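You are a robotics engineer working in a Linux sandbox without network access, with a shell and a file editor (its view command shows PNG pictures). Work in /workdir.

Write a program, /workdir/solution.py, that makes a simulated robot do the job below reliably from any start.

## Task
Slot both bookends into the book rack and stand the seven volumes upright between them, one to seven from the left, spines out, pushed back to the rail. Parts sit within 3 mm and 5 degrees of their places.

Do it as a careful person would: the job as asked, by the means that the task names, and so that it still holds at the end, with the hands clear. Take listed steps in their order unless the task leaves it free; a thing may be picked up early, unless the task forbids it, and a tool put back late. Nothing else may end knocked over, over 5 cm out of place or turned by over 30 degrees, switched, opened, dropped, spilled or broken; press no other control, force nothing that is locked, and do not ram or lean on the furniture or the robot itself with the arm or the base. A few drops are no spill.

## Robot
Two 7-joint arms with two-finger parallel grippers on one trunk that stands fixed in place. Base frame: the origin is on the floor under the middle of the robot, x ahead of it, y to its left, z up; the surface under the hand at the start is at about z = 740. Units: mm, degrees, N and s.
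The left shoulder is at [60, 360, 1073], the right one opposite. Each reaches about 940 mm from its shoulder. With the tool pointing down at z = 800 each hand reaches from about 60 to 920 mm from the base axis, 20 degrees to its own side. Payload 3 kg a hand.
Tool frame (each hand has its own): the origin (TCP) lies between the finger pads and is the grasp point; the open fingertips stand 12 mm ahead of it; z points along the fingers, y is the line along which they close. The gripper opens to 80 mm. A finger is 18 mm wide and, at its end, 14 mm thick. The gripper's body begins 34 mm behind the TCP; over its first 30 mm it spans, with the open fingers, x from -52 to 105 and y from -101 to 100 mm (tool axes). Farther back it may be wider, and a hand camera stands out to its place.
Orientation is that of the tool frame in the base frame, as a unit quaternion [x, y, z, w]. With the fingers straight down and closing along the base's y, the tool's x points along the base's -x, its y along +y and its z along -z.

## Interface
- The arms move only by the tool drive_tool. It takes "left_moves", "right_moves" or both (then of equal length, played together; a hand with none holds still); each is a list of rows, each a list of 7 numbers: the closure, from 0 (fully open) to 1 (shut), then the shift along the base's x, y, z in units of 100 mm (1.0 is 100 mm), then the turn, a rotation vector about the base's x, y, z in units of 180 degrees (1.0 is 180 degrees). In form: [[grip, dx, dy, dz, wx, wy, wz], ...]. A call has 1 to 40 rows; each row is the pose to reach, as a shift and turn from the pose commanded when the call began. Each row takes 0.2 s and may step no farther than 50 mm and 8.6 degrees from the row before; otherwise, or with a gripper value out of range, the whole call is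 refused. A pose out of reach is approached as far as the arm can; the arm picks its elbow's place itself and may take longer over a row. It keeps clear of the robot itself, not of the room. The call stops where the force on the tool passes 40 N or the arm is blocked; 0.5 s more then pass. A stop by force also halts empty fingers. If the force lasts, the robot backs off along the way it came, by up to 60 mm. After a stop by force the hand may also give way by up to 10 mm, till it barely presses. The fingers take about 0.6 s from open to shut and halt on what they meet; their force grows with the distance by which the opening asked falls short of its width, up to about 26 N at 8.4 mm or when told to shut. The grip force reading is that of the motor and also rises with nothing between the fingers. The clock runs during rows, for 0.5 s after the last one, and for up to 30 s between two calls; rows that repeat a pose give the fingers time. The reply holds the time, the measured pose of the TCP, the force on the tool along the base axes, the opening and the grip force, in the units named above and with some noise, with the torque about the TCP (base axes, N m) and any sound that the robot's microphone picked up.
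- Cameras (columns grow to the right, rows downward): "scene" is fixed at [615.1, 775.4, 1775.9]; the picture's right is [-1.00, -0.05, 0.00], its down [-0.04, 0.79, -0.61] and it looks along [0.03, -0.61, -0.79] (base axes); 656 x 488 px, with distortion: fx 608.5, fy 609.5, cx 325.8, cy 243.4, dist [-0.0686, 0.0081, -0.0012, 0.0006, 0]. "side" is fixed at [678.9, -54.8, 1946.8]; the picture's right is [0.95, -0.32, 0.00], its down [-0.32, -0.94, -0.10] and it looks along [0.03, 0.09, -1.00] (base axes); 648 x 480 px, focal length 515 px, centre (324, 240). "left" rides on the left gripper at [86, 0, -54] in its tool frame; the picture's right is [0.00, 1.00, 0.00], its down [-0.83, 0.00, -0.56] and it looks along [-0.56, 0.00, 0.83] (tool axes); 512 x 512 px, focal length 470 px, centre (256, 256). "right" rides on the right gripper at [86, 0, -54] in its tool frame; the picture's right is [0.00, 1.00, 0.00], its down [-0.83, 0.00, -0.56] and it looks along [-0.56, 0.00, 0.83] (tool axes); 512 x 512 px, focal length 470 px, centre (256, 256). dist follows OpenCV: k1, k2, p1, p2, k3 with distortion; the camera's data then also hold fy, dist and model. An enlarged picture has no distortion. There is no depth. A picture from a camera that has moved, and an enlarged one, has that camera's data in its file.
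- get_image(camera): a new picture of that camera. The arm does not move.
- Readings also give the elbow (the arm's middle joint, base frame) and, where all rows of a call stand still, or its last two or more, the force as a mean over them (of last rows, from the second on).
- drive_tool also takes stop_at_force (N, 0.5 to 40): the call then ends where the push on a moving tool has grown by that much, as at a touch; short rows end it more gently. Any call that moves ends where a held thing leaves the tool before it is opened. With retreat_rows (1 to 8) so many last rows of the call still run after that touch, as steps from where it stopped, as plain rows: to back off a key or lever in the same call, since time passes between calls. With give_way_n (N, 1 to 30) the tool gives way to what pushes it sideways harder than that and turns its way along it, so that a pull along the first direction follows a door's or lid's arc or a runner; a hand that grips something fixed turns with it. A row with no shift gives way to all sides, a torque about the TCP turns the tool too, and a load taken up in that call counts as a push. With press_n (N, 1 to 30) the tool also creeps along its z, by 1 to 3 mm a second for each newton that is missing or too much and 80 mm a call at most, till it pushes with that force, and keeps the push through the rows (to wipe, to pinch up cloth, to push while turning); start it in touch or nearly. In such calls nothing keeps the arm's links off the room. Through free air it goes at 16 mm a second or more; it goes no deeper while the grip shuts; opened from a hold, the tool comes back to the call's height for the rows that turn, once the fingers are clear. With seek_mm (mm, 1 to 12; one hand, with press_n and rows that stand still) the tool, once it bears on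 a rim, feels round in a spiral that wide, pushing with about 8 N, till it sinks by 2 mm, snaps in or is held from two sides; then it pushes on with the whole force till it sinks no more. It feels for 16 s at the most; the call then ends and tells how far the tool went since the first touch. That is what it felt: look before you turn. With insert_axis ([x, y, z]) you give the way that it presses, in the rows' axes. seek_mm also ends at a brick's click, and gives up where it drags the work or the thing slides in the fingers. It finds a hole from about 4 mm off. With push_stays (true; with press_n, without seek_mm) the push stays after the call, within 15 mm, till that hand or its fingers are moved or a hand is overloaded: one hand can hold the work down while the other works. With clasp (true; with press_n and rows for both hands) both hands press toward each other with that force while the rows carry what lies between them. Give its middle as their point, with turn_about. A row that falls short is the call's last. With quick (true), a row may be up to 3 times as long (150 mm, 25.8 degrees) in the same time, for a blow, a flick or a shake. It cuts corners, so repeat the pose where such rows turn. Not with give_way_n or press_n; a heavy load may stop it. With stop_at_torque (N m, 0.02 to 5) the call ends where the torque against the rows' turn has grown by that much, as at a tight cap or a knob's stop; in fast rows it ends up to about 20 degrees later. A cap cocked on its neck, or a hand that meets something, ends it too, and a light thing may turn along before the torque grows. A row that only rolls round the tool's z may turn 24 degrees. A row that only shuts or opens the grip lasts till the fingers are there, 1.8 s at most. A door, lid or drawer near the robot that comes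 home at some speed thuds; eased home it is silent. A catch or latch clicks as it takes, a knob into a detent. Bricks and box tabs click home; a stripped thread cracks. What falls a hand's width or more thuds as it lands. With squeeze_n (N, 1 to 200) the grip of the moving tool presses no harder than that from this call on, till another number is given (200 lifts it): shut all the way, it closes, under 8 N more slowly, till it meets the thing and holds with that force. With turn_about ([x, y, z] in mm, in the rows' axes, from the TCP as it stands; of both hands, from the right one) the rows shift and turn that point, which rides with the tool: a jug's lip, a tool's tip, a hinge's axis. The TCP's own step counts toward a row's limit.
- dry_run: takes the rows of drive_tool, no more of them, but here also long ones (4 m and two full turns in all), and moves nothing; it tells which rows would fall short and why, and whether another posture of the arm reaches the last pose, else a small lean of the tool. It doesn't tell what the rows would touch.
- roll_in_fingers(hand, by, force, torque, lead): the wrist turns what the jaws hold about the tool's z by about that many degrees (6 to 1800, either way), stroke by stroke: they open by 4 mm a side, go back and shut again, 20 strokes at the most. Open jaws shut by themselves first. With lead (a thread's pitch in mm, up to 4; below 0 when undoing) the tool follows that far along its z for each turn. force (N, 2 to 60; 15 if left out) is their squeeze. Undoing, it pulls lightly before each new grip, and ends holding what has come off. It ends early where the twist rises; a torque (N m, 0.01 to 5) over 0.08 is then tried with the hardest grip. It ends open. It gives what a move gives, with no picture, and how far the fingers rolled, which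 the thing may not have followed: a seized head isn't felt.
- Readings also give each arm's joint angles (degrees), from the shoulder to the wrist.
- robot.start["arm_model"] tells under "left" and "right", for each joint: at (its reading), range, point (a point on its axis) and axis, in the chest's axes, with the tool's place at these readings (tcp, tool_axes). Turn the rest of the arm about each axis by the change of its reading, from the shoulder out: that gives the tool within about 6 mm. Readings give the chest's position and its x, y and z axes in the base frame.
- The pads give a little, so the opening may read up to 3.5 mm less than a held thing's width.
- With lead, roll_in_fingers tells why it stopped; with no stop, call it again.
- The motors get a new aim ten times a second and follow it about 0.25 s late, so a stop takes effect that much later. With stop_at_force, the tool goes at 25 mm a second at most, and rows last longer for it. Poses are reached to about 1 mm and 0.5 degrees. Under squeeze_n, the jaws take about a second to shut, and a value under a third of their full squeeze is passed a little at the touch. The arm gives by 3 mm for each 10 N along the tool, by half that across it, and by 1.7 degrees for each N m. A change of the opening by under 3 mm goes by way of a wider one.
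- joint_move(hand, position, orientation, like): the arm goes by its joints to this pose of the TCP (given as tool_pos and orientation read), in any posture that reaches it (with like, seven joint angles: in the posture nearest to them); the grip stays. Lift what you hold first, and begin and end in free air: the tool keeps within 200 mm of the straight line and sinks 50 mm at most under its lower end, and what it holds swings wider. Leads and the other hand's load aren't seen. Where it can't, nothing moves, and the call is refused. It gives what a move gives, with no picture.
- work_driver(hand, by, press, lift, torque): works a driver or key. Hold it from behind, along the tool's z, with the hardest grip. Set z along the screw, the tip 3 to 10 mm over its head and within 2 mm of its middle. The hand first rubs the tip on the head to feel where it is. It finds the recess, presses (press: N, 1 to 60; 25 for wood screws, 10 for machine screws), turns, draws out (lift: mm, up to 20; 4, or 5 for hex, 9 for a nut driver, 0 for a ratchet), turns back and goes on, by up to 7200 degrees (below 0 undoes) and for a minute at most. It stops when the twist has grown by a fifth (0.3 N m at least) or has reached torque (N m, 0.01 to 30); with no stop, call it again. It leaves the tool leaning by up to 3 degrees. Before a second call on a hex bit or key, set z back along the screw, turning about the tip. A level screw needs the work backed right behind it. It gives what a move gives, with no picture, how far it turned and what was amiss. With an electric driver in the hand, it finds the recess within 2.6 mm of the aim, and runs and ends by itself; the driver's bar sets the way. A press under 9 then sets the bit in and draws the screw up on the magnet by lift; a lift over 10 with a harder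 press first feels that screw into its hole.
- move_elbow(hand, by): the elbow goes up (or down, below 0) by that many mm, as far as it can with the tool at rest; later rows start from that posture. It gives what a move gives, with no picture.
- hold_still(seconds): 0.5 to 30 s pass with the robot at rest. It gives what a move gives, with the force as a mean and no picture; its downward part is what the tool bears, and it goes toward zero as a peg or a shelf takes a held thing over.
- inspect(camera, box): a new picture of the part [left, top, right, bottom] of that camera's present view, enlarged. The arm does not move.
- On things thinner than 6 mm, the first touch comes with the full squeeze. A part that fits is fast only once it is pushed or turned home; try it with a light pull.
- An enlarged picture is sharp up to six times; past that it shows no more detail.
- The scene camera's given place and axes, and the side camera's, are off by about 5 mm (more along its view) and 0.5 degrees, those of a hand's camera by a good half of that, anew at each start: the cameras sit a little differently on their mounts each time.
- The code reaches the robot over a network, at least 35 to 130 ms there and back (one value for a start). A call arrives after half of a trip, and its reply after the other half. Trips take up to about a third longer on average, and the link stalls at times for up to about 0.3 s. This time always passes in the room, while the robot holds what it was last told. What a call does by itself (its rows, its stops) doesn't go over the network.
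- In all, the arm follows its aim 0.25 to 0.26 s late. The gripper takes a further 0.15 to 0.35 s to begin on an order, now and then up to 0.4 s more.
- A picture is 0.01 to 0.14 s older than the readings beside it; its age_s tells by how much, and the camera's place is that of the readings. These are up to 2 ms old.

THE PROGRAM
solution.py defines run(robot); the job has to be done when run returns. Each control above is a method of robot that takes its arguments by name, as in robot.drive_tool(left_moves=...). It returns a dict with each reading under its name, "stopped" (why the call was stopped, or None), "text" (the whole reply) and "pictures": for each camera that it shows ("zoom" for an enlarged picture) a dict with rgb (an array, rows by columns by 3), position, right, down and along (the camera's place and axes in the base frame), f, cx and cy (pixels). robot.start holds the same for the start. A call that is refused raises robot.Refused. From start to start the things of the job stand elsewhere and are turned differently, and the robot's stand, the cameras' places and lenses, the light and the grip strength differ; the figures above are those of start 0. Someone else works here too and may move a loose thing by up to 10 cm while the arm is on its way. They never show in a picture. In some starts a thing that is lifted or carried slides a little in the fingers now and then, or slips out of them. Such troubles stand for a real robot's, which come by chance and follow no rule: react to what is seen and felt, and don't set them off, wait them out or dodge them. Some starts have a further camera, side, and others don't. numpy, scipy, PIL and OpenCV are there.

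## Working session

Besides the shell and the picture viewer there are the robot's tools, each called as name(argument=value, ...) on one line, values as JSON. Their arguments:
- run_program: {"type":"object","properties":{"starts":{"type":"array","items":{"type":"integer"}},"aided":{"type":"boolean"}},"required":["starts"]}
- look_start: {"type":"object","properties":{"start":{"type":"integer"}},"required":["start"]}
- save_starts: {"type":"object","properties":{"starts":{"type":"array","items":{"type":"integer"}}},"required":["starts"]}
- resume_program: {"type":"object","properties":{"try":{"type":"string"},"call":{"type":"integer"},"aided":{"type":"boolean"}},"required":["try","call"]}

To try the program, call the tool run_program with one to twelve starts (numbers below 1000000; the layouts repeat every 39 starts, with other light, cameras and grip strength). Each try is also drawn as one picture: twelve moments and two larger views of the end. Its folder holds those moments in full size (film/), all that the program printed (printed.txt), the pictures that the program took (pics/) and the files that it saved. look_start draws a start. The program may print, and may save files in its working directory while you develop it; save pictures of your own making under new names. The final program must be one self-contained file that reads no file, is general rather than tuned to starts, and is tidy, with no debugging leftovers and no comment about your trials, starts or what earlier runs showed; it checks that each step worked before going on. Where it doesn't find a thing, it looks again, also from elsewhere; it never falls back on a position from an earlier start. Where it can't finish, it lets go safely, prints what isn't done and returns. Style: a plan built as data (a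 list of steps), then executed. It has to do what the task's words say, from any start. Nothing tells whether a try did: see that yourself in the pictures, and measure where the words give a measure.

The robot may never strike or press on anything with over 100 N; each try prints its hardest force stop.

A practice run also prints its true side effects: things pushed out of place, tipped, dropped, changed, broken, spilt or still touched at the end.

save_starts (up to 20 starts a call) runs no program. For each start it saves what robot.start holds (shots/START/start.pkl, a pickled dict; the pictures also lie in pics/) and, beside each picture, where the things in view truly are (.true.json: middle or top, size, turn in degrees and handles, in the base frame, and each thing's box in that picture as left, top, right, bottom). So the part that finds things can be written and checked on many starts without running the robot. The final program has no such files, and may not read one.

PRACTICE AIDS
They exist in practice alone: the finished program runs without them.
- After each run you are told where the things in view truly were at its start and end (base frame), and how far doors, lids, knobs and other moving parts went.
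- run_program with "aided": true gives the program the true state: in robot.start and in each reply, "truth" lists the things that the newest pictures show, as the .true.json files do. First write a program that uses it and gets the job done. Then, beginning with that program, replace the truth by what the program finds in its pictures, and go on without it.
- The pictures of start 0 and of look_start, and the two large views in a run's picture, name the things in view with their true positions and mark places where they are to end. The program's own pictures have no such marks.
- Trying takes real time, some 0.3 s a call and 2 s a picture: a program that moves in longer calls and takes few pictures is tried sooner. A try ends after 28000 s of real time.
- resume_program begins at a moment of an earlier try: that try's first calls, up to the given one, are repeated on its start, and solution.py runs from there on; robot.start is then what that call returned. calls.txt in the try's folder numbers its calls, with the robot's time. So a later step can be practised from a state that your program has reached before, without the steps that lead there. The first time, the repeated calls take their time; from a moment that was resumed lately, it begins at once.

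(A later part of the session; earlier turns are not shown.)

```bash
cd /workdir && wc -l src/*.py dev/*.py
```

```text
   108 src/10_head.py
   131 src/20_view.py
    94 src/30_rack.py
   189 src/40_parts.py
   222 src/50_reach.py
   126 src/60_arms.py
   432 src/70_job.py
    11 dev/build.py
    21 dev/cam.py
    65 dev/debug.py
    38 dev/exp_base.py
    11 dev/hist.py
     9 dev/lay.py
    15 dev/lean.py
    16 dev/lib.py
     9 dev/sheet.py
  1368 dev/sol_017.py
    24 dev/t_cal.py
    12 dev/t_close.py
    15 dev/t_clut.py
    14 dev/t_dbg.py
    11 dev/t_end.py
    24 dev/t_goal.py
    42 dev/t_hold.py
    27 dev/t_hold2.py
    11 dev/t_hold3.py
    17 dev/t_plan.py
    11 dev/t_reach.py
    27 dev/t_slot.py
    21 dev/t_slot2.py
    16 dev/t_spot.py
    13 dev/t_tex.py
    11 dev/t_tex2.py
     3 dev/t_tip.py
     9 dev/truth.py
    15 dev/x1.py
  3188 total
```

```bash
cd /workdir && cat src/10_head.py src/50_reach.py
```

```text
"""Slots two bookends into a book rack and stands seven volumes between them.

The rack is first set down where both hands reach it. The volumes lie spine up, so
one hand lifts each by the spine and passes it to the other, which stands it on the
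rack a little proud of the row and then pushes it back to the rail.

Frames (mm, degrees). Rack: origin on the table under its middle, x to the right as
seen from its front, y toward the rail, z up. Volume and bookend: origin in the middle,
x through the thickness, y from spine to fore-edge, z from foot to top.
"""
import itertools

import cv2
import numpy as np
from scipy.ndimage import gaussian_filter1d, maximum_filter
from scipy.optimize import least_squares
from scipy.spatial import ConvexHull, KDTree
from scipy.spatial.transform import Rotation

HANDS = ("left", "right")
SIDE = {"left": 1, "right": -1}
OTHER = {"left": "right", "right": "left"}

TABLE = 740.0
RACK_HALF = (115.0, 68.0)
DECK, RAIL_TOP, RAIL_FACE = 28.0, 68.0, 54.0
SLOT_X, SLOT_HALF, SLOT_DEPTH = 82.5, (1.7, 50.6), 20.0
RACK_BEVEL, SLOT_BEVEL = 1.2, 2.2
HOLDER_FLOOR, HOLDER_PITCH = 8.0, 49.0
PLATE = np.array([2.0, 100.0, 165.0])
BOOK_DEPTH, BOOK_HEIGHT = 105.0, 150.0
THICKNESS = {1: 22.0, 2: 19.0, 3: 26.0, 4: 21.0, 5: 24.0, 6: 18.0, 7: 27.0}
COLOUR = {1: (165, 45, 45), 2: (215, 120, 45), 3: (210, 185, 45), 4: (55, 125, 70),
          5: (55, 145, 155), 6: (45, 85, 170), 7: (115, 75, 180)}


class Trouble(Exception):
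    """A step did not work and could not be put right."""


# ---------------------------------------------------------------- poses

def shift(x=0.0, y=0.0, z=0.0):
    pose = np.eye(4)
    pose[:3, 3] = x, y, z
    return pose


def turn(axis, degrees):
    pose = np.eye(4)
    pose[:3, :3] = Rotation.from_euler(axis, degrees, degrees=True).as_matrix()
    return pose


def twist(six):
    """The pose given by a shift and a rotation vector; or many of them."""
    six = np.array(six, float)
    pose = np.tile(np.eye(4), six.shape[:-1] + (1, 1))
    pose[..., :3, 3] = six[..., :3]
    pose[..., :3, :3] = Rotation.from_rotvec(six[..., 3:], degrees=True).as_matrix()
    return pose


def on_table(x, y, yaw, z=TABLE):
    return shift(x, y, z) @ turn("z", yaw)


def yaw_of(pose):
    return np.degrees(np.arctan2(pose[1, 0], pose[0, 0]))


def wrap(degrees):
    return (degrees + 180.0) % 360.0 - 180.0


def inverse(pose):
    return np.linalg.inv(pose)


def carry(pose, points):
    return np.asarray(points, float) @ pose[:3, :3].T + pose[:3, 3]


def difference(start, end):
    """Shift and rotation vector, in base axes, from one pose to another."""
    spin = Rotation.from_matrix(end[:3, :3] @ start[:3, :3].T).as_rotvec(degrees=True)
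    return np.concatenate([end[:3, 3] - start[:3, 3], spin])


def moved(pose, six):
    """The pose after a shift and a turn about its own origin, in base axes."""
    out = twist(six)
    out[:3, :3] = out[:3, :3] @ pose[:3, :3]
    out[:3, 3] += pose[:3, 3]
    return out


def apart(a, b):
    six = difference(a, b)
    return np.linalg.norm(six[:3]), np.linalg.norm(six[3:])


def box(pose, size, centre=(0, 0, 0)):
    return pose @ shift(*centre), np.asarray(size, float) / 2


DOWN = turn("y", 180)



# ---------------------------------------------------------------- where the hands can go

FRONT = turn("z", 90) @ DOWN
BY_SPINE = shift(0, 10 - BOOK_DEPTH / 2, 0) @ turn("x", 90) @ FRONT
BY_TOP = shift(0, 12.5 - BOOK_DEPTH / 2, BOOK_HEIGHT / 2 - 12) @ FRONT
BY_EDGE = shift(0, -25, PLATE[2] / 2 - 15) @ FRONT
PROUD, GAP = -66.0, 0.5
OVER_ROW, OVER_HOLDERS = BOOK_HEIGHT + 8, SPINE_LEVEL - TABLE + 12


def centred(grip):
    """A grip as parallel fingers make it: in the thing's middle plane, closing across it."""
    return shift(0, *grip[1:3, 3]) @ turn("x", np.degrees(np.arctan2(grip[1, 2], -grip[2, 2]))) @ FRONT


def shoulder(hand):
    return np.array([60.0, SIDE[hand] * 360.0, 1073.0])


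def wrist_angles(hand, tools):
    """How far each tool is turned about the vertical, counted so that no way between two
    such angles passes the wrist's stop; and the angle midway between the stops."""
    ahead = tools[..., :3, 3] - shoulder(hand)
    middle = np.degrees(np.arctan2(ahead[..., 1], ahead[..., 0])) - SIDE[hand] * 45
    spin = tools @ DOWN
    angle = np.degrees(np.arctan2(spin[..., 1, 0] - spin[..., 0, 1], spin[..., 0, 0] + spin[..., 1, 1]))
    return middle + wrap(angle - middle), middle


def spare_reach(hand, tools):
    """How far each tool pose is inside the arm's reach (mm) and the wrist's range (half degrees)."""
    axis = tools[..., :3, 2]
    wrist = tools[..., :3, 3] - 207 * axis - shoulder(hand)
    along = (wrist * axis).sum(-1)
    across = np.sqrt(np.maximum((wrist * wrist).sum(-1) - along ** 2, 0))
    angle, middle = wrist_angles(hand, tools)
    return np.minimum(719 - np.hypot(along, across - 88), 2 * (176 - np.abs(angle - middle)))


def grid_points(*blocks, spacing=22.0):
    """Points that fill boxes, each given by its least and greatest corner."""
    return np.concatenate([list(itertools.product(*[
        np.linspace(a, b, int(np.ceil((b - a) / spacing)) + 1) for a, b in zip(*block)])) for block in blocks])


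HAND_BODY = grid_points(((-25, -101, -34), (25, 101, -34)), ((-52, -15, -43), (-30, 15, -43)),
                        ((-52, -15, -85), (-52, 15, -85)), ((44, -20, -45), (110, 20, -45)),
                        ((-55, -40, -130), (55, 40, -130)))
FINGERS = grid_points(((-12, -48, -22), (12, 48, -22)), ((-9, -36, 12), (9, 36, 12)))
RACK_FOOT = grid_points(*[((-115, y, 5), (115, y, 5)) for y in (-68, 68)],
                        *[((x, -68, 5), (x, 68, 5)) for x in (-115, 115)], spacing=15)


def clearance(poses, points, boxes):
    """For each pose, the least distance from its points to any of the boxes."""
    least = np.full(len(poses), 999.0)
    for pose, half in boxes:
        local = inverse(pose) @ poses
        beyond = np.abs(points @ local[:, :3, :3].transpose(0, 2, 1) + local[:, None, :3, 3]) - half
        least = np.minimum(least, np.linalg.norm(np.maximum(beyond, 0), axis=2).min(1))
    return least


def volume_size(number):
    return np.array([THICKNESS[number], BOOK_DEPTH, BOOK_HEIGHT])


def volume_place(number):
    """Where a volume belongs in the rack's frame: in a row that is centred between the slots."""
    widths = np.array(list(THICKNESS.values())) + GAP
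    x = widths[:number].sum() - widths[number - 1] / 2 - widths.sum() / 2
    return shift(x, RAIL_FACE - BOOK_DEPTH / 2, DECK + BOOK_HEIGHT / 2)


def bookend_place(end):
    return shift(end * SLOT_X, 0, DECK - SLOT_DEPTH + PLATE[2] / 2)


def nearer_hand(pose):
    return min(HANDS, key=lambda hand: np.linalg.norm(pose[:3, 3] - shoulder(hand)))


def rail_grip(x, lean, cant, flip):
    """A grip on the rail in the rack's frame; the tool may lean along it and cant across it."""
    y = (RAIL_FACE + RACK_HALF[1]) / 2 - 5 * np.sin(np.radians(cant))
    z = RAIL_TOP - (7 if cant else 13 if lean else 16)
    return shift(x, y, z) @ turn("x", cant) @ turn("y", lean) @ turn("z", flip) @ DOWN


class RackPlanner:
    """Finds where the rack should stand so that both hands reach it, and how to get it there."""

    def __init__(self, volumes, bookends, racks):
        self.volumes = volumes
        self.tall = ([box(pose, volume_size(n)) for n, pose in volumes.items()]
                     + [box(pose, PLATE) for pose in bookends])
        self.holders = [box(on_table(*pose[:2, 3], yaw_of(pose)), (HOLDER_PITCH + 5, 160, 60))
                        for pose in (*volumes.values(), *bookends)]
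        taken = self.holders + [rack_boxes(rack)[0] for rack in racks]
        corners = [carry(pose, half * (x, y, 0))[:2] for pose, half in taken for x in (1, -1) for y in (1, -1)]
        front = min(x for x, _ in corners) - 15
        self.known_free = corners + [(front, y) for _, y in corners]

    def room(self, racks, overhang=22):
        """The room around each rack pose: to the holders, and to the edge of the ground known to be free."""
        hull = ConvexHull(self.known_free).equations
        corners = (racks @ np.array([(x * 115, y * 68, 0, 1) for x in (1, -1) for y in (1, -1)]).T)[:, :2]
        inside = overhang - (hull[:, :2] @ corners + hull[:, 2:]).max((1, 2))
        room = np.zeros(len(racks))
        room[inside > 0] = clearance(racks[inside > 0], RACK_FOOT, self.holders)
        return np.minimum(room, 10 + inside)

    def working_reach(self, racks):
        """The spare reach for the farthest of the moves that fill the rack."""
        spare = [spare_reach(OTHER[nearer_hand(pose)], racks @ volume_place(n) @ shift(5, -27, OVER_ROW) @ BY_TOP)
                 for n, pose in self.volumes.items()]
        ends = [[spare_reach(hand, racks @ bookend_place(end * SIDE[hand]) @ shift(z=OVER_HOLDERS) @ BY_EDGE)
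                 for hand in HANDS] for end in (1, -1)]
        return np.min(spare + [np.min(ends, 1).max(0)], 0)

    def well_placed(self, racks, spare=5):
        return (self.working_reach(racks) > spare) & (racks[:, 1, 0] < 0.1)

    def grip_margin(self, hand, racks, grip):
        """Positive where the hand can take that grip without touching anything else."""
        tools = racks @ grip
        margin = np.min([spare_reach(hand, pose) for pose in (tools, tools @ shift(z=-45))], 0) - 4
        if clearance(grip[None], HAND_BODY, rack_boxes(np.eye(4)) + [box(shift(z=-50), (2e3, 2e3, 100))])[0] < 5:
            return np.full(len(racks), -99.0)
        room = clearance(tools[margin > 0], np.vstack([HAND_BODY, FINGERS]), self.tall)
        margin[margin > 0] = np.minimum(margin[margin > 0], 3 * (room - 7))
        return margin

    def goals(self, rack):
        """Good places for the rack, and the merit of each."""
        goals = twist([(x, y, TABLE, 0, 0, yaw) for x in range(300, 850, 10)
                       for y in range(-240, 241, 5) for yaw in range(-185, 6, 5)])
        goals = goals[self.well_placed(goals)]
        room = self.room(goals)
        goals, room = goals[room > 5], room[room > 5]
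        merit = (10 * np.sqrt(np.minimum(room, 25)) + 7 * np.sqrt(np.minimum(self.working_reach(goals), 50))
                 - 30 * goals[:, 1, 0] - 0.05 * np.linalg.norm(goals[:, :3, 3] - rack[:3, 3], axis=1))
        best = np.argsort(-merit)[:3000]
        return goals[best], merit[best]

    def landings(self, goals, merit):
        """For each grip that can carry the rack level: the best goal where it can let go."""
        found = []
        for hand, lean, flip in itertools.product(HANDS, (0, 12, -12, 23, -23), (0, 180)):
            grip = rail_grip(0, lean, 0, flip)
            margin = np.minimum(self.grip_margin(hand, goals, grip),
                                spare_reach(hand, goals @ shift(z=OVER_HOLDERS) @ grip) - 4)
            score = merit + np.minimum(margin, 20) - 0.4 * abs(lean) - 999 * (margin <= 0)
            if (margin > 0).any():
                found.append((score.max(), hand, grip, goals[score.argmax()]))
        return found

    def moves(self, rack):
        """Ways to move the rack, best first: hand, grip, the rack's poses, and whether it is lifted."""
        goals, merit = self.goals(rack)
        landings = self.landings(goals, merit)
        ways = [(score + min(margin, 20), hand, grip, [goal], True) for score, hand, grip, goal in landings
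                for margin in self.grip_margin(hand, rack[None], grip) if margin > 0]
        if not ways and len(goals):
            ways = self.tows(rack, goals, landings)
        return [way[1:] for way in sorted(ways, key=lambda way: -way[0])]

    def carried(self, hand, grip, rack, goal):
        """The rack's poses from lifting to just over the goal: as low as may be, turned where there is most room."""
        spin = wrist_angles(hand, goal @ grip)[0] - wrist_angles(hand, rack @ grip)[0]
        yaws, routes = yaw_of(rack) + np.linspace(0, spin, 2 + int(abs(spin) // 7)), []
        for offset in itertools.product(range(-100, 101, 20), range(-60, 61, 10)):
            spot = goal[:2, 3] + offset
            route = twist([(*place, TABLE, 0, 0, yaw) for place, yaw in (
                *zip(np.linspace(rack[:2, 3], spot, 12), itertools.repeat(yaws[0])),
                *zip(itertools.repeat(spot), yaws[1:-1]),
                *zip(np.linspace(spot, goal[:2, 3], 6), itertools.repeat(yaws[-1])))])
            room = np.clip(self.room(route, 35), 0, 20)
            score = room.min() + room.mean() - 0.03 * np.hypot(*offset)
            score += 5 * min(spare_reach(hand, shift(z=OVER_HOLDERS / 2) @ route @ grip).min() - 4, 0)
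            routes.append((score, room.min(), route))
        _, room, route = max(routes, key=lambda route: route[0])
        low = clearance(shift(z=15) @ route @ grip, np.vstack([HAND_BODY, FINGERS]), self.tall).min() > 7
        return shift(z=OVER_HOLDERS if room < 5 else 15 if low else 50) @ route

    def tows(self, rack, goals, landings):
        """Ways to drag the rack to where it can be used or lifted, or else toward a goal."""
        ways, ends = [], np.array([(-80, 0, 0, 1), (80, 0, 0, 1)]).T
        nearest = KDTree((goals @ ends).reshape(len(goals), -1))
        for x, y in itertools.product((-100, -55, 0, 55, 100), (RAIL_FACE + 7, 5)):
            paths = np.array([towed(rack, (x, y), heading) for heading in range(0, 360, 10)])
            racks, shape = paths.reshape(-1, 4, 4), paths.shape[:2]
            free = self.room(racks, 30) > min(self.room(rack[None], 30)[0] - 1, 6)
            lift = np.max([self.grip_margin(hand, racks, grip) for _, hand, grip, _ in landings]
                          + [np.zeros(len(racks))], 0)
            gain = np.where(self.well_placed(racks), 60 + np.minimum(self.working_reach(racks), 40),
                            np.where(lift > 5, 20 + np.minimum(lift, 30), 0)) - np.arange(len(racks)) % shape[1]
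            gain = gain - 0.2 * nearest.query((racks @ ends).reshape(len(racks), -1))[0] - 15 * (y < RAIL_FACE)
            cants = (0, 12, 22, 32) if y > RAIL_FACE else (0,)
            for hand, lean, cant, flip in itertools.product(HANDS, range(-45, 46, 15), cants, (0, 180)):
                grip = rail_grip(x, lean, cant, flip)
                start = self.grip_margin(hand, rack[None], grip)[0]
                if start > 0:
                    held = np.cumprod((free & (self.grip_margin(hand, racks, grip) > 0)).reshape(shape), 1)
                    score = gain + min(start, 10) - 1.5 * cant - 0.1 * abs(lean) - 999 * (held.ravel() == 0)
                    path, step = divmod(score.argmax(), shape[1])
                    if held.any():
                        ways.append((score.max(), hand, grip, paths[path, :step + 1], False))
        return ways


def towed(rack, point, heading, step=15.0, count=14, gyration=110.0):
    """The poses that the rack passes, sliding freely, when a point of it is drawn along a line."""
    pull, poses = step * np.array([np.cos(np.radians(heading)), np.sin(np.radians(heading))]), []
    for _ in range(count):
        lever = rack[:2, :2] @ (-point[1], point[0]) / gyration
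        slide = np.linalg.solve(np.eye(2) + np.outer(lever, lever), pull)
        rack = moved(rack, [*slide, 0, 0, 0, np.degrees(lever @ slide / gyration)])
        poses.append(rack)
    return poses
```

```bash
cd /workdir && cat src/60_arms.py
```

```text
# ---------------------------------------------------------------- moving the hands

CLEAR_EMPTY, CLEAR_LOADED = 965.0, 1075.0


def way(hand, start, goal, step):
    """Poses on a straight line, turning the way round that the wrist can follow."""
    first, last = wrist_angles(hand, start)[0], wrist_angles(hand, goal)[0]
    leaning = turn("z", -first) @ start
    lean = difference(leaning, turn("z", -last) @ goal) * (0, 0, 0, 1, 1, 1)
    count = max(apart(start, goal)[0] / step, (abs(last - first) + np.linalg.norm(lean)) / min(7, step / 4), 1)
    poses = []
    for part in np.linspace(0, 1, int(np.ceil(count)) + 1)[1:]:
        poses.append(turn("z", first + part * (last - first)) @ twist(part * lean) @ leaning)
        poses[-1][:3, 3] = start[:3, 3] + part * (goal[:3, 3] - start[:3, 3])
    return poses


def route(hand, poses, step):
    """The ways from each of the poses to the next."""
    return [pose for start, goal in zip(poses, poses[1:]) if max(apart(start, goal)) > 0.1
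            for pose in way(hand, start, goal, step)]


def raised(pose, height):
    return shift(z=max(height - pose[2, 3], 0)) @ pose


def aimed(target, yaw, tilt, distance):
    """The tool pose from which the hand's camera looks straight at the target."""
    return (shift(*target) @ turn("z", yaw) @ turn("y", -tilt) @ DOWN
            @ shift(0.561 * distance - 86, 0, 54 - 0.828 * distance))


class Arms:
    """The two hands: their readings, their moves and their cameras."""

    def __init__(self, robot):
        self.robot, self.reading = robot, robot.start
        self.opening = {hand: 80.0 for hand in HANDS}
        self.mounts = {hand: np.zeros(6) for hand in HANDS}

    def tool(self, hand):
        pose = shift(*self.reading[hand + "_tool_pos"])
        pose[:3, :3] = Rotation.from_quat(self.reading[hand + "_orientation"]).as_matrix()
        return pose

    def width(self, hand):
        return self.reading[hand + "_gripper_width"]

    def loaded(self, hand):
        return self.opening[hand] == 0 and self.width(hand) > 0.9

    def look(self, camera):
        picture = self.robot.get_image(camera=camera)["pictures"][camera]
        hands = [part for hand in HANDS for part in hand_boxes(self.tool(hand), self.width(hand))]
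        return View(picture, camera, self.mounts.get(camera), hands)

    def rows(self, hand, poses):
        sixes = np.array([difference(self.tool(hand), pose) for pose in poses]) / np.repeat((100, 180), 3)
        return {hand + "_moves": [[1 - self.opening[hand] / 80, *six] for six in sixes.round(6).tolist()]}

    def drive(self, hand, poses, **options):
        """Plays the poses as rows. Returns why the robot stopped on the way, or None."""
        while poses:
            count = next((k for k, pose in enumerate(poses[:40]) if apart(self.tool(hand), pose)[1] > 100), 40)
            self.reading = self.robot.drive_tool(**self.rows(hand, poses[:count]), **options)
            if self.reading["stopped"] or apart(self.tool(hand), poses[:count][-1])[0] > 10:
                return self.reading["stopped"]
            poses = poses[count:]
        return None

    def can_follow(self, hand, goals):
        poses = route(hand, [self.tool(hand), *goals], 40)
        poses = poses[::-(len(poses) // 40 + 1)][::-1]
        return "every row is in reach" in self.robot.dry_run(**self.rows(hand, poses))["text"]

    def go(self, hand, *goals, step=40.0):
        """Moves through free air to one pose after another, and makes sure of each."""
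        for goal in goals:
            if apart(self.tool(hand), goal)[0] < 2 and apart(self.tool(hand), goal)[1] < 0.7:
                continue
            for _ in range(3):
                stopped = self.drive(hand, way(hand, self.tool(hand), goal, step) + [goal])
                if stopped:
                    raise Trouble(f"the {hand} hand was stopped: {stopped}")
                distance, angle = apart(self.tool(hand), goal)
                if distance < 4 and angle < 2.5:
                    break
            else:
                raise Trouble(f"the {hand} hand does not reach {goal[:3, 3].round()}")

    def travel(self, hand, goal, height=None):
        """Goes to the goal at a height where neither the hand nor its load meets anything."""
        loaded = self.loaded(hand)
        height = height or (CLEAR_LOADED if loaded else CLEAR_EMPTY)
        self.go(hand, raised(self.tool(hand), height), raised(goal, height), goal, step=25 if loaded else 40)

    def park(self, hand):
        self.travel(hand, shift(400, SIDE[hand] * 430, 1100) @ DOWN)
        if abs(self.reading[hand + "_joint angles"][2]) > 25:
            self.reading = self.robot.move_elbow(hand=hand, by=200)

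    def settle(self, hand, point, target, within=0.4):
        """Without turning, brings a point of the tool's frame to the target's x and y."""
        for _ in range(6):
            error = (target - carry(self.tool(hand), point))[:2]
            if np.linalg.norm(error) < within:
                break
            error *= 1 if np.linalg.norm(error) > 1.5 else 0.6
            self.drive(hand, way(hand, self.tool(hand), shift(*error) @ self.tool(hand), 10))

    def feel(self, hand, goal, force, step=1.0):
        """Moves to a pose, or by an offset, until the hand meets something. Returns the way left."""
        start = self.tool(hand)
        goal = goal if np.ndim(goal) == 2 else shift(*goal) @ start
        self.drive(hand, way(hand, start, goal, step), stop_at_force=force)
        return float((goal - self.tool(hand))[:3, 3] @ (goal - start)[:3, 3] / apart(start, goal)[0])

    def grip(self, hand, opening, **options):
        """Opens or shuts the fingers. Returns their width."""
        self.opening[hand] = opening
        self.drive(hand, [self.tool(hand)] * 4, **options)
        return self.width(hand)
```

```bash
cd /workdir && cat src/70_job.py
```

```text
# ---------------------------------------------------------------- the job

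LOOKOUTS = [("left", 545, 180), ("right", 545, -270), ("left", 355, 180), ("right", 355, -270),
            ("left", 680, 260), ("right", 680, -200), ("left", 460, 340), ("right", 460, -100),
            ("left", 600, 40), ("right", 600, -400)]
FOOT = (0, 0, -BOOK_HEIGHT / 2)
CORNER = np.array([0, -PLATE[1] / 2, -PLATE[2] / 2])


def size_of(thing):
    return volume_size(thing) if thing in THICKNESS else PLATE


def meeting_pose(giver):
    """Where a volume is passed on: tilted, its spine toward the giver and its top toward the taker."""
    return shift(600, 0, 1050) @ turn("z", 90 + SIDE[giver] * 90) @ turn("x", -45)


class Job:
    """What is known of the things, and the steps that move them. A thing is a volume's
    number, or for a bookend the name of the hand on whose side it waits."""

    def __init__(self, robot):
        self.arms = Arms(robot)
        self.rack = None
        self.rack_trail = []    # every place where the rack has stood
        self.waiting = {}       # thing: its pose in its holder
        self.held = {}          # thing: the hand, and the tool's pose in the thing's frame
        self.placed = {}        # thing: its pose in the rack's frame
        self.worker = {}        # thing: the hand that put it there
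        self.slots = {}         # bookend: -1 for the left slot, 1 for the right one
        self.spines = {}        # volume: the Pattern of its spine

    def boxes(self, but=None):
        """The volumes and bookends, as boxes that may block a view."""
        poses = {**self.waiting, **{thing: self.rack @ pose for thing, pose in self.placed.items()},
                 **{thing: self.arms.tool(hand) @ inverse(grip) for thing, (hand, grip) in self.held.items()}}
        return [box(pose, size_of(thing) + (4 if thing in THICKNESS else 12, 4, 4))
                for thing, pose in poses.items() if thing != but]

    def free_hands(self):
        return [hand for hand in HANDS if not self.arms.loaded(hand)]

    def clear_hands(self):
        for hand in sorted(HANDS, key=lambda hand: -SIDE[hand] * self.arms.tool(hand)[1, 3]):
            self.arms.park(hand)

    def regroup(self):
        """After a trouble: draws the hands back and looks afresh at what may have moved."""
        self.held = {thing: hold for thing, hold in self.held.items() if self.arms.loaded(hold[0])}
        self.clear_hands()
        if self.rack is not None and not self.measure_rack(self.rack):
            self.find_rack()

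    # ------------------------------------------------------------ finding things

    def overviews(self):
        """Pictures of the table from above, from one place after another."""
        for hand, x, y in LOOKOUTS:
            if hand in self.free_hands():
                self.arms.park(OTHER[hand])
                self.arms.opening[hand] = 80
                self.arms.travel(hand, shift(x, y, 1230) @ turn("y", 10) @ DOWN)
                yield self.arms.look(hand)

    def find_rack(self):
        self.clear_hands()
        fixed = (self.arms.look(camera) for camera in self.arms.robot.start["pictures"] if camera not in HANDS)
        for view in itertools.chain(fixed, self.overviews()):
            rack = spot_rack(view)
            if rack is not None and self.measure_rack(rack):
                return
        raise Trouble("the rack is not to be seen")

    def measure_rack(self, rack):
        """Looks at the rack from several sides. That gives its place, and the hand cameras' true poses."""
        views, middle = [], carry(rack, (0, 0, DECK))
        for hand in self.free_hands():
            self.arms.park(OTHER[hand])
            self.arms.opening[hand] = 80
            rings = ([aimed(middle, SIDE[hand] * yaw, tilt, distance) for tilt, distance in
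                      ((5, 330), (15, 370), (25, 440))] for yaw in range(20, -81, -10))
            rings = [[pose for pose in ring if spare_reach(hand, pose) > 15] for ring in rings]
            poses = [ring[0] for ring in rings if ring]
            for k in sorted({0, len(poses) // 2, len(poses) - 1} if poses else ()):
                self.arms.travel(hand, poses[k])
                views.append(self.arms.look(hand))
        if not views:
            return False
        mounts = dict(self.arms.mounts)
        rack, _ = fit_rack(views, rack, (24, 12), self.boxes())
        rack, (rim, lips) = fit_rack(views, rack, (10, 5, 3, 2), self.boxes(), None if self.placed else mounts)
        log("measure", len(views), xyz(rack), rim, lips, miss("book rack", rack), *mounts.values())  # dev
        if rim > 0.75:
            self.rack, self.arms.mounts = rack, mounts
            self.rack_trail.append(rack)
        return rim > 0.75

    def check_rack(self, view):
        """Brings the rack's place up to date."""
        rack, (rim, _) = fit_rack([view], self.rack, (16, 8, 4, 2), self.boxes())
        log("  rack", difference(np.eye(4), inverse(self.rack) @ rack)[[0, 1, 5]], rim, miss("book rack", rack))  # dev
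        if rim < 0.7:
            raise Trouble("the rack is not where it was")
        self.rack = rack

    def find_volumes(self):
        wanted, matches, found = set(THICKNESS) - set(self.placed) - set(self.held), [], {}
        views = self.overviews()
        while not wanted <= set(found):
            view = next(views, None)
            if view is None:
                raise Trouble(f"volumes {sorted(wanted - set(found))} are not to be seen")
            matches += spine_matches(view)
            found = best_matches(matches)
        self.waiting.update({number: found[number] for number in wanted})
        log("volumes", *["%d %s" % (n, miss(n, found[n])[5:22]) for n in sorted(wanted)])  # dev

    def find_bookend(self, hand):
        """Looks for a bookend beyond either end of the row of volumes on this side."""
        row = sorted((book for thing, book in self.waiting.items() if thing in THICKNESS
                      and nearer_hand(book) == hand), key=lambda book: -SIDE[hand] * book[1, 3])
        self.arms.park(OTHER[hand])
        self.arms.opening[hand] = 80
        for book, outward in zip(row[:1] + row[-1:], (SIDE[hand], -SIDE[hand])):
            guess = on_table(*book[:2, 3], wrap(2 * yaw_of(book) + 180) / 2 - 90, TABLE + HOLDER_FLOOR)
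            guess = guess @ shift(-outward * (HOLDER_PITCH + 1.5), 0, PLATE[2] / 2)
            for yaw in (70, 45):
                tool = guess @ shift(-outward * 40, 0, 200) @ turn("z", -outward * yaw) @ FRONT
                if spare_reach(hand, tool) > 5:
                    self.arms.travel(hand, tool)
                    plate, score = fit_bookend(self.arms.look(hand), guess, 12, 12)
                    log("bookend", hand, score, miss("slot-in bookend", plate))  # dev
                    if score > 15:
                        self.waiting[hand] = on_table(*carry(plate, (0, 0, 30))[:2], yaw_of(guess), guess[2, 3])
                        return
        raise Trouble(f"the bookend on the {hand} is not to be seen")

    # ------------------------------------------------------------ setting the rack within reach

    def set_rack(self):
        for _ in range(8):
            planner = RackPlanner({n: self.waiting[n] for n in THICKNESS},
                                  [self.waiting[hand] for hand in HANDS], self.rack_trail)
            if planner.well_placed(self.rack[None])[0]:
                return
            self.clear_hands()
            for hand, grip, path, lifted in planner.moves(self.rack)[:8]:
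                path = planner.carried(hand, grip, self.rack, path[0]) if lifted else path
                before = self.rack @ grip @ shift(z=-45)
                if self.arms.can_follow(hand, [raised(before, CLEAR_EMPTY), before,
                                               *[rack @ grip for rack in (self.rack, *path)]]):
                    log("move rack", hand, "lift" if lifted else "tow", grip[:3, 3], grip[:3, 2], xyz(path[-1]))  # dev
                    self.move_rack(hand, grip, path, lifted)
                    break
            else:
                break
        raise Trouble("the rack cannot be brought within reach of both hands")

    def move_rack(self, hand, grip, path, lifted):
        """Takes the rack by its rail and moves it; whatever happens, sets it down and finds it again."""
        arms, tool = self.arms, self.rack @ grip
        arms.opening[hand] = 42
        arms.travel(hand, raised(tool @ shift(z=-45), CLEAR_EMPTY))
        arms.go(hand, tool @ shift(z=-45), step=20)
        holds = arms.feel(hand, tool, 6, 2) < 3 and 10 < arms.grip(hand, 0) < 26
        if holds and lifted:
            arms.drive(hand, way(hand, tool, shift(z=12) @ tool, 4) + [shift(z=12) @ tool] * 3)
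            holds = arms.reading[hand + "_ft_force"][2] < -11 and abs(arms.reading[hand + "_torque"] @ tool[:3, 1]) < 0.2
        log("  rail", holds, arms.width(hand), arms.reading[hand + "_ft_force"], arms.reading[hand + "_torque"] @ tool[:3, :3])  # dev
        if holds:
            arms.drive(hand, route(hand, [arms.tool(hand), *(path @ grip)], 16 if lifted else 8))
        if lifted and arms.loaded(hand):
            arms.feel(hand, (0, 0, tool[2, 3] - 2 - arms.tool(hand)[2, 3]), 16, 2)
        rack, holds = arms.tool(hand) @ inverse(grip), holds and arms.loaded(hand)
        log("  down", holds, xyz(rack), arms.width(hand), arms.reading[hand + "_ft_force"], arms.reading[hand + "_torque"])  # dev
        arms.grip(hand, 42)
        arms.go(hand, arms.tool(hand) @ shift(z=-45), step=15)
        if not (holds and self.measure_rack(on_table(*rack[:2, 3], yaw_of(rack)))):
            self.find_rack()

    # ------------------------------------------------------------ taking things and passing them on

    def hover(self, hand, tool, opening):
        """Brings the open fingers to just over a grip."""
        self.arms.opening[hand] = opening
        self.arms.go(hand, raised(tool, self.arms.tool(hand)[2, 3]), shift(z=34) @ tool)
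        self.arms.settle(hand, (0, 0, 0), tool[:3, 3], 0.6)

    def take(self, thing, hand, tool):
        """Moves the open fingers in, shuts them, and makes sure that they have the thing."""
        arms, start, opening = self.arms, self.arms.tool(hand), self.arms.opening[hand]
        left = arms.feel(hand, (tool - start)[:3, 3], 7, 2)
        width = arms.grip(hand, 0) if left < 3 else 0
        log("  take", thing, left, width, arms.reading[hand + "_ft_force"], arms.reading[hand + "_torque"])  # dev
        if abs(width - size_of(thing)[0]) > 0.9:
            arms.grip(hand, opening)
            arms.go(hand, start, step=10)
            raise Trouble(f"the {hand} hand did not get what it reached for")

    def pick(self, thing, hand, grip):
        self.take(thing, hand, self.waiting[thing] @ grip)
        self.held[thing] = hand, centred(inverse(self.waiting.pop(thing)) @ self.arms.tool(hand))
        self.arms.go(hand, shift(z=40) @ self.arms.tool(hand), step=8)

    def pick_volume(self, number):
        if number not in self.waiting:
            self.find_volumes()
        arms, hand = self.arms, nearer_hand(self.waiting[number])
        arms.park(OTHER[hand])
        arms.opening[hand] = 60
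        arms.travel(hand, self.waiting[number] @ BY_SPINE @ shift(20, 0, -122))
        view = arms.look(hand)
        book, score = sketched_spine(number).align(view, self.waiting[number], (10, 0, 10, 0, 4, 0))
        log("volume", number, score, difference(self.waiting[number], book)[[0, 1, 5]], miss(number, book))  # dev
        if score > 0.7:
            self.waiting[number], self.spines[number] = book, photographed_spine(view, number, book)
            self.hover(hand, book @ BY_SPINE, THICKNESS[number] + 6)
            moved_book, score = self.spines[number].align(arms.look(hand), book, (3, 2, 3, 0, 0, 0))
            log("  again", score, difference(book, moved_book)[:3])  # dev
        if score <= 0.7:
            del self.waiting[number]
            raise Trouble(f"volume {number} is not where it was")
        self.pick(number, hand, BY_SPINE)

    def check_hold(self, number, view):
        """Measures how a volume sits in the fingers."""
        (hand, grip), spine = self.held[number], self.spines[number]
        tool = self.arms.tool(hand)
        book, score = spine.align(view, tool @ inverse(grip), (1.9, 10, 12, 16, 0, 0), pivot=grip[:3, 3])
        log("  hold", score, difference(grip, inverse(book) @ tool)[:4], self.arms.width(hand), miss(number, book))  # dev
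        if score < 0.75:
            raise Trouble(f"volume {number} is not seen in the {hand} hand")
        self.held[number] = hand, centred(inverse(book) @ tool)
        return self.held[number][1]

    def pass_volume(self, number):
        """Passes a volume from the hand that has its spine to the one that takes its top."""
        arms, (giver, grip) = self.arms, self.held[number]
        taker, meeting = OTHER[giver], meeting_pose(giver)
        arms.park(taker)
        arms.travel(giver, meeting @ grip, 1030)
        arms.opening[taker] = THICKNESS[number] + 30
        arms.go(taker, meeting @ BY_TOP @ shift(z=-90), meeting @ BY_TOP @ shift(z=-55))
        grip = self.check_hold(number, arms.look(taker))
        tool = arms.tool(giver) @ inverse(grip) @ BY_TOP
        arms.go(taker, tool @ shift(z=-35))
        self.take(number, taker, tool)
        self.held[number] = taker, centred(grip @ inverse(arms.tool(giver)) @ arms.tool(taker))
        arms.grip(giver, THICKNESS[number] + 22)
        arms.go(giver, arms.tool(giver) @ shift(z=-90))
        arms.park(giver)

    # ------------------------------------------------------------ filling the rack

    def slot_bookend(self, hand):
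        if not self.slots:
            ways = [{hand: end * SIDE[hand] for hand in HANDS} for end in (-1, 1)]
            self.slots = max(ways, key=lambda slots: min(
                spare_reach(hand, self.rack @ bookend_place(end) @ shift(z=OVER_HOLDERS) @ BY_EDGE)
                for hand, end in slots.items()))
        if hand not in self.held and hand not in self.placed:
            self.find_bookend(hand)
            self.hover(hand, self.waiting[hand] @ BY_EDGE, 30)
            self.pick(hand, hand, BY_EDGE)
        if hand in self.held:
            self.present_bookend(hand, self.slots[hand])
            self.insert_bookend(hand, self.slots[hand])

    def present_bookend(self, hand, end):
        """Holds a bookend just over the deck, beside its slot, and measures where its foot is."""
        arms, grip, beside = self.arms, self.held[hand][1], shift(-end * 14) @ bookend_place(end)
        arms.park(OTHER[hand])
        arms.travel(hand, self.rack @ beside @ shift(z=OVER_HOLDERS) @ grip, 1020)
        self.check_rack(arms.look(hand))
        arms.go(hand, self.rack @ beside @ shift(z=SLOT_DEPTH + 50) @ grip, step=15)
        arms.feel(hand, (0, 0, -42), 4, 3)
        view = arms.look(hand)
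        self.check_rack(view)
        tip = plate_tip(view, arms.tool(hand) @ inverse(grip))
        if tip is None:
            raise Trouble(f"the foot of the {hand} bookend is not to be seen")
        self.held[hand] = hand, inverse(shift(*tip)) @ grip
        log("  tip", *tip, miss("slot-in bookend", arms.tool(hand) @ inverse(self.held[hand][1])))  # dev

    def insert_bookend(self, hand, end):
        """Dips the near corner into the slot, draws it to the slot's end, levels the plate and sinks it.
        It is let go leaning outward, which leaves the most room for the volumes."""
        arms, grip = self.arms, self.held[hand][1]
        corner = carry(inverse(grip), CORNER)

        def corner_at(x, y, z, pitch):
            return (self.rack @ shift(end * SLOT_X + x, y - SLOT_HALF[1], DECK + z)
                    @ turn("x", pitch) @ shift(*-CORNER) @ grip)

        for x in (0, 1.2, -1.2, 2.4, -2.4):
            arms.go(hand, corner_at(x, 6, 6, 4), step=8)
            arms.settle(hand, corner, carry(corner_at(x, 6, 6, 4), corner), 0.6)
            if arms.feel(hand, (0, 0, -10.5), 4) < 2.5:
                arms.feel(hand, corner_at(x, -1.5, -4.5, 4), 5)
                arms.feel(hand, corner_at(x, -2.5, -5.5, 0), 5)
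                arms.feel(hand, (0, 0, 2.5 - SLOT_DEPTH), 4)
            depth = DECK - carry(inverse(self.rack) @ arms.tool(hand), corner)[2]
            log("  insert", x, depth, arms.reading[hand + "_ft_force"], arms.reading[hand + "_torque"])  # dev
            if depth > SLOT_DEPTH - 6:
                break
            arms.go(hand, shift(z=depth + 8) @ arms.tool(hand), step=5)
        else:
            raise Trouble(f"the {hand} bookend does not go into its slot")
        pivot = self.rack @ shift(end * SLOT_X, 0, DECK - SLOT_DEPTH / 2)
        arms.go(hand, pivot @ turn("y", end * 1.2) @ inverse(pivot) @ arms.tool(hand), step=2)
        self.let_stand(hand, bookend_place(end), 30)
        arms.go(hand, shift(z=40) @ arms.tool(hand), step=15)

    def let_stand(self, thing, place, opening):
        hand = self.worker[thing] = self.held.pop(thing)[0]
        self.placed[thing] = place
        self.arms.grip(hand, opening)

    def stand_volume(self, number):
        if number not in self.held and number not in self.placed:
            self.pick_volume(number)
        if number in self.held and abs(self.held[number][1][2, 2]) < 0.7:
            self.pass_volume(number)
        if number in self.held:
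            self.set_down(number)
        self.push_home(number)

    def set_down(self, number):
        """Lowers a volume into the row, so far forward that the fingers stay in front of the others."""
        arms, (hand, grip) = self.arms, self.held[number]
        entry, place = shift(2.5 if number == max(THICKNESS) else 6, 0, OVER_ROW), volume_place(number)
        place[1, 3] = PROUD - grip[1, 3]
        arms.park(OTHER[hand])
        arms.travel(hand, self.rack @ place @ entry @ shift(z=8) @ grip, 1070)
        view = arms.look(hand)
        grip = self.check_hold(number, view)
        self.check_rack(view)
        place[1, 3] = PROUD - grip[1, 3]
        foot, stand = carry(inverse(grip), FOOT), carry(self.rack @ place, FOOT)
        arms.go(hand, self.rack @ place @ entry @ grip, step=10)
        arms.settle(hand, foot, carry(self.rack @ place @ entry, FOOT), 0.5)
        left = arms.feel(hand, (0, 0, -22), 4, 1.5)
        if left < 2.5:
            left = arms.feel(hand, stand + (0, 0, 6) - carry(arms.tool(hand), foot), 6, 4)
        if left > 4:
            raise Trouble(f"volume {number} met something on its way down")
        arms.settle(hand, foot, stand)
        left = arms.feel(hand, (0, 0, -12), 4, 0.8)
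        log("  down", left, carry(inverse(self.rack) @ arms.tool(hand), foot) - carry(place, FOOT), arms.reading[hand + "_ft_force"], arms.reading[hand + "_torque"])  # dev
        self.let_stand(number, place, THICKNESS[number] + 12)
        arms.go(hand, self.rack @ shift(place[0, 3], -110, 165) @ FRONT, step=12)

    def push_home(self, number):
        """Pushes a volume back to the rail with the shut fingers, rising a little to ease it onto the deck."""
        arms, hand, x = self.arms, self.worker[number], volume_place(number)[0, 3]
        start, end = (self.rack @ shift(x, y, z) @ turn("x", 8) @ FRONT for y, z in ((-104, 146), (-60.8, 152)))
        arms.opening[hand] = 0
        if apart(arms.tool(hand), start)[0] > 40:
            arms.travel(hand, start)
        arms.grip(hand, 0)
        arms.go(hand, start, step=15)
        for _ in range(4):
            left = arms.feel(hand, (end - arms.tool(hand))[:3, 3], 5, 1.5)
            log("  push", left, arms.reading[hand + "_ft_force"])  # dev
            if left < 3:
                break
        arms.go(hand, self.rack @ shift(x, -90, 152) @ FRONT, step=10)
        self.placed[number] = volume_place(number)
        self.check_row(hand)

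    def check_row(self, hand):
        """Looks at the row from the front and makes sure that every volume in it stands in its place."""
        self.arms.park(OTHER[hand])
        self.arms.opening[hand] = 80
        self.arms.travel(hand, self.rack @ shift(0, -170, 260) @ FRONT)
        view = self.arms.look(hand)
        self.check_rack(view)
        for number in sorted(set(self.placed) & set(THICKNESS)):
            place = volume_place(number)
            book, score = self.spines[number].align(view, self.rack @ place, (4, 8, 0, 0, 2, 0), pivot=FOOT)
            log("  stands", number, score, difference(place, inverse(self.rack) @ book)[[0, 1, 4]], miss(number, book))  # dev
            distance, angle = apart(book, self.rack @ place)
            if score < 0.75 or distance > 4.5 or angle > 3:
                raise Trouble(f"volume {number} is not in its place")

    def snug_bookend(self, hand):
        """Tips a bookend from its outward lean up against the volumes."""
        arms, end = self.arms, self.slots[hand]
        start, goal = (self.rack @ shift(end * (SLOT_X + x), -25, 180) @ FRONT for x in (32, 15.3))
        arms.park(OTHER[hand])
        arms.opening[hand] = 0
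        arms.travel(hand, start)
        arms.feel(hand, (goal - arms.tool(hand))[:3, 3], 4)
        arms.go(hand, start, step=8)
        log("  snug", [t for t in arms.robot.get_image(camera=hand).get("truth", []) if "end" in t["name"]], xyz(self.rack @ bookend_place(end)))  # dev


PLAN = [
    ("find the rack", Job.find_rack),
    ("find the volumes", Job.find_volumes),
    *[(f"find the {hand} bookend", Job.find_bookend, hand) for hand in HANDS],
    ("set the rack within reach", Job.set_rack),
    *[(f"slot the {hand} bookend", Job.slot_bookend, hand) for hand in HANDS],
    *[(f"stand volume {number}", Job.stand_volume, number) for number in THICKNESS],
    *[(f"set the {hand} bookend upright", Job.snug_bookend, hand) for hand in HANDS],
    ("check the row", Job.check_row, "left"),
    ("take the hands away", Job.clear_hands),
]
ATTEMPTS = 3


def run(robot):
    job = Job(robot)
    for index, (name, action, *arguments) in enumerate(PLAN):
        log("==", name)  # dev
        for attempt in range(ATTEMPTS):
            try:
                if attempt:
                    job.regroup()
                action(job, *arguments)
                break
            except (Trouble, robot.Refused) as trouble:
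                print(f"{name}: {str(trouble)[:90]}")
                log("TROUBLE", trouble)  # dev
                job.arms.look("scene")  # dev
        else:
            print("Not done:", ", ".join(step[0] for step in PLAN[index:]))
            return
    print("Done.")
```

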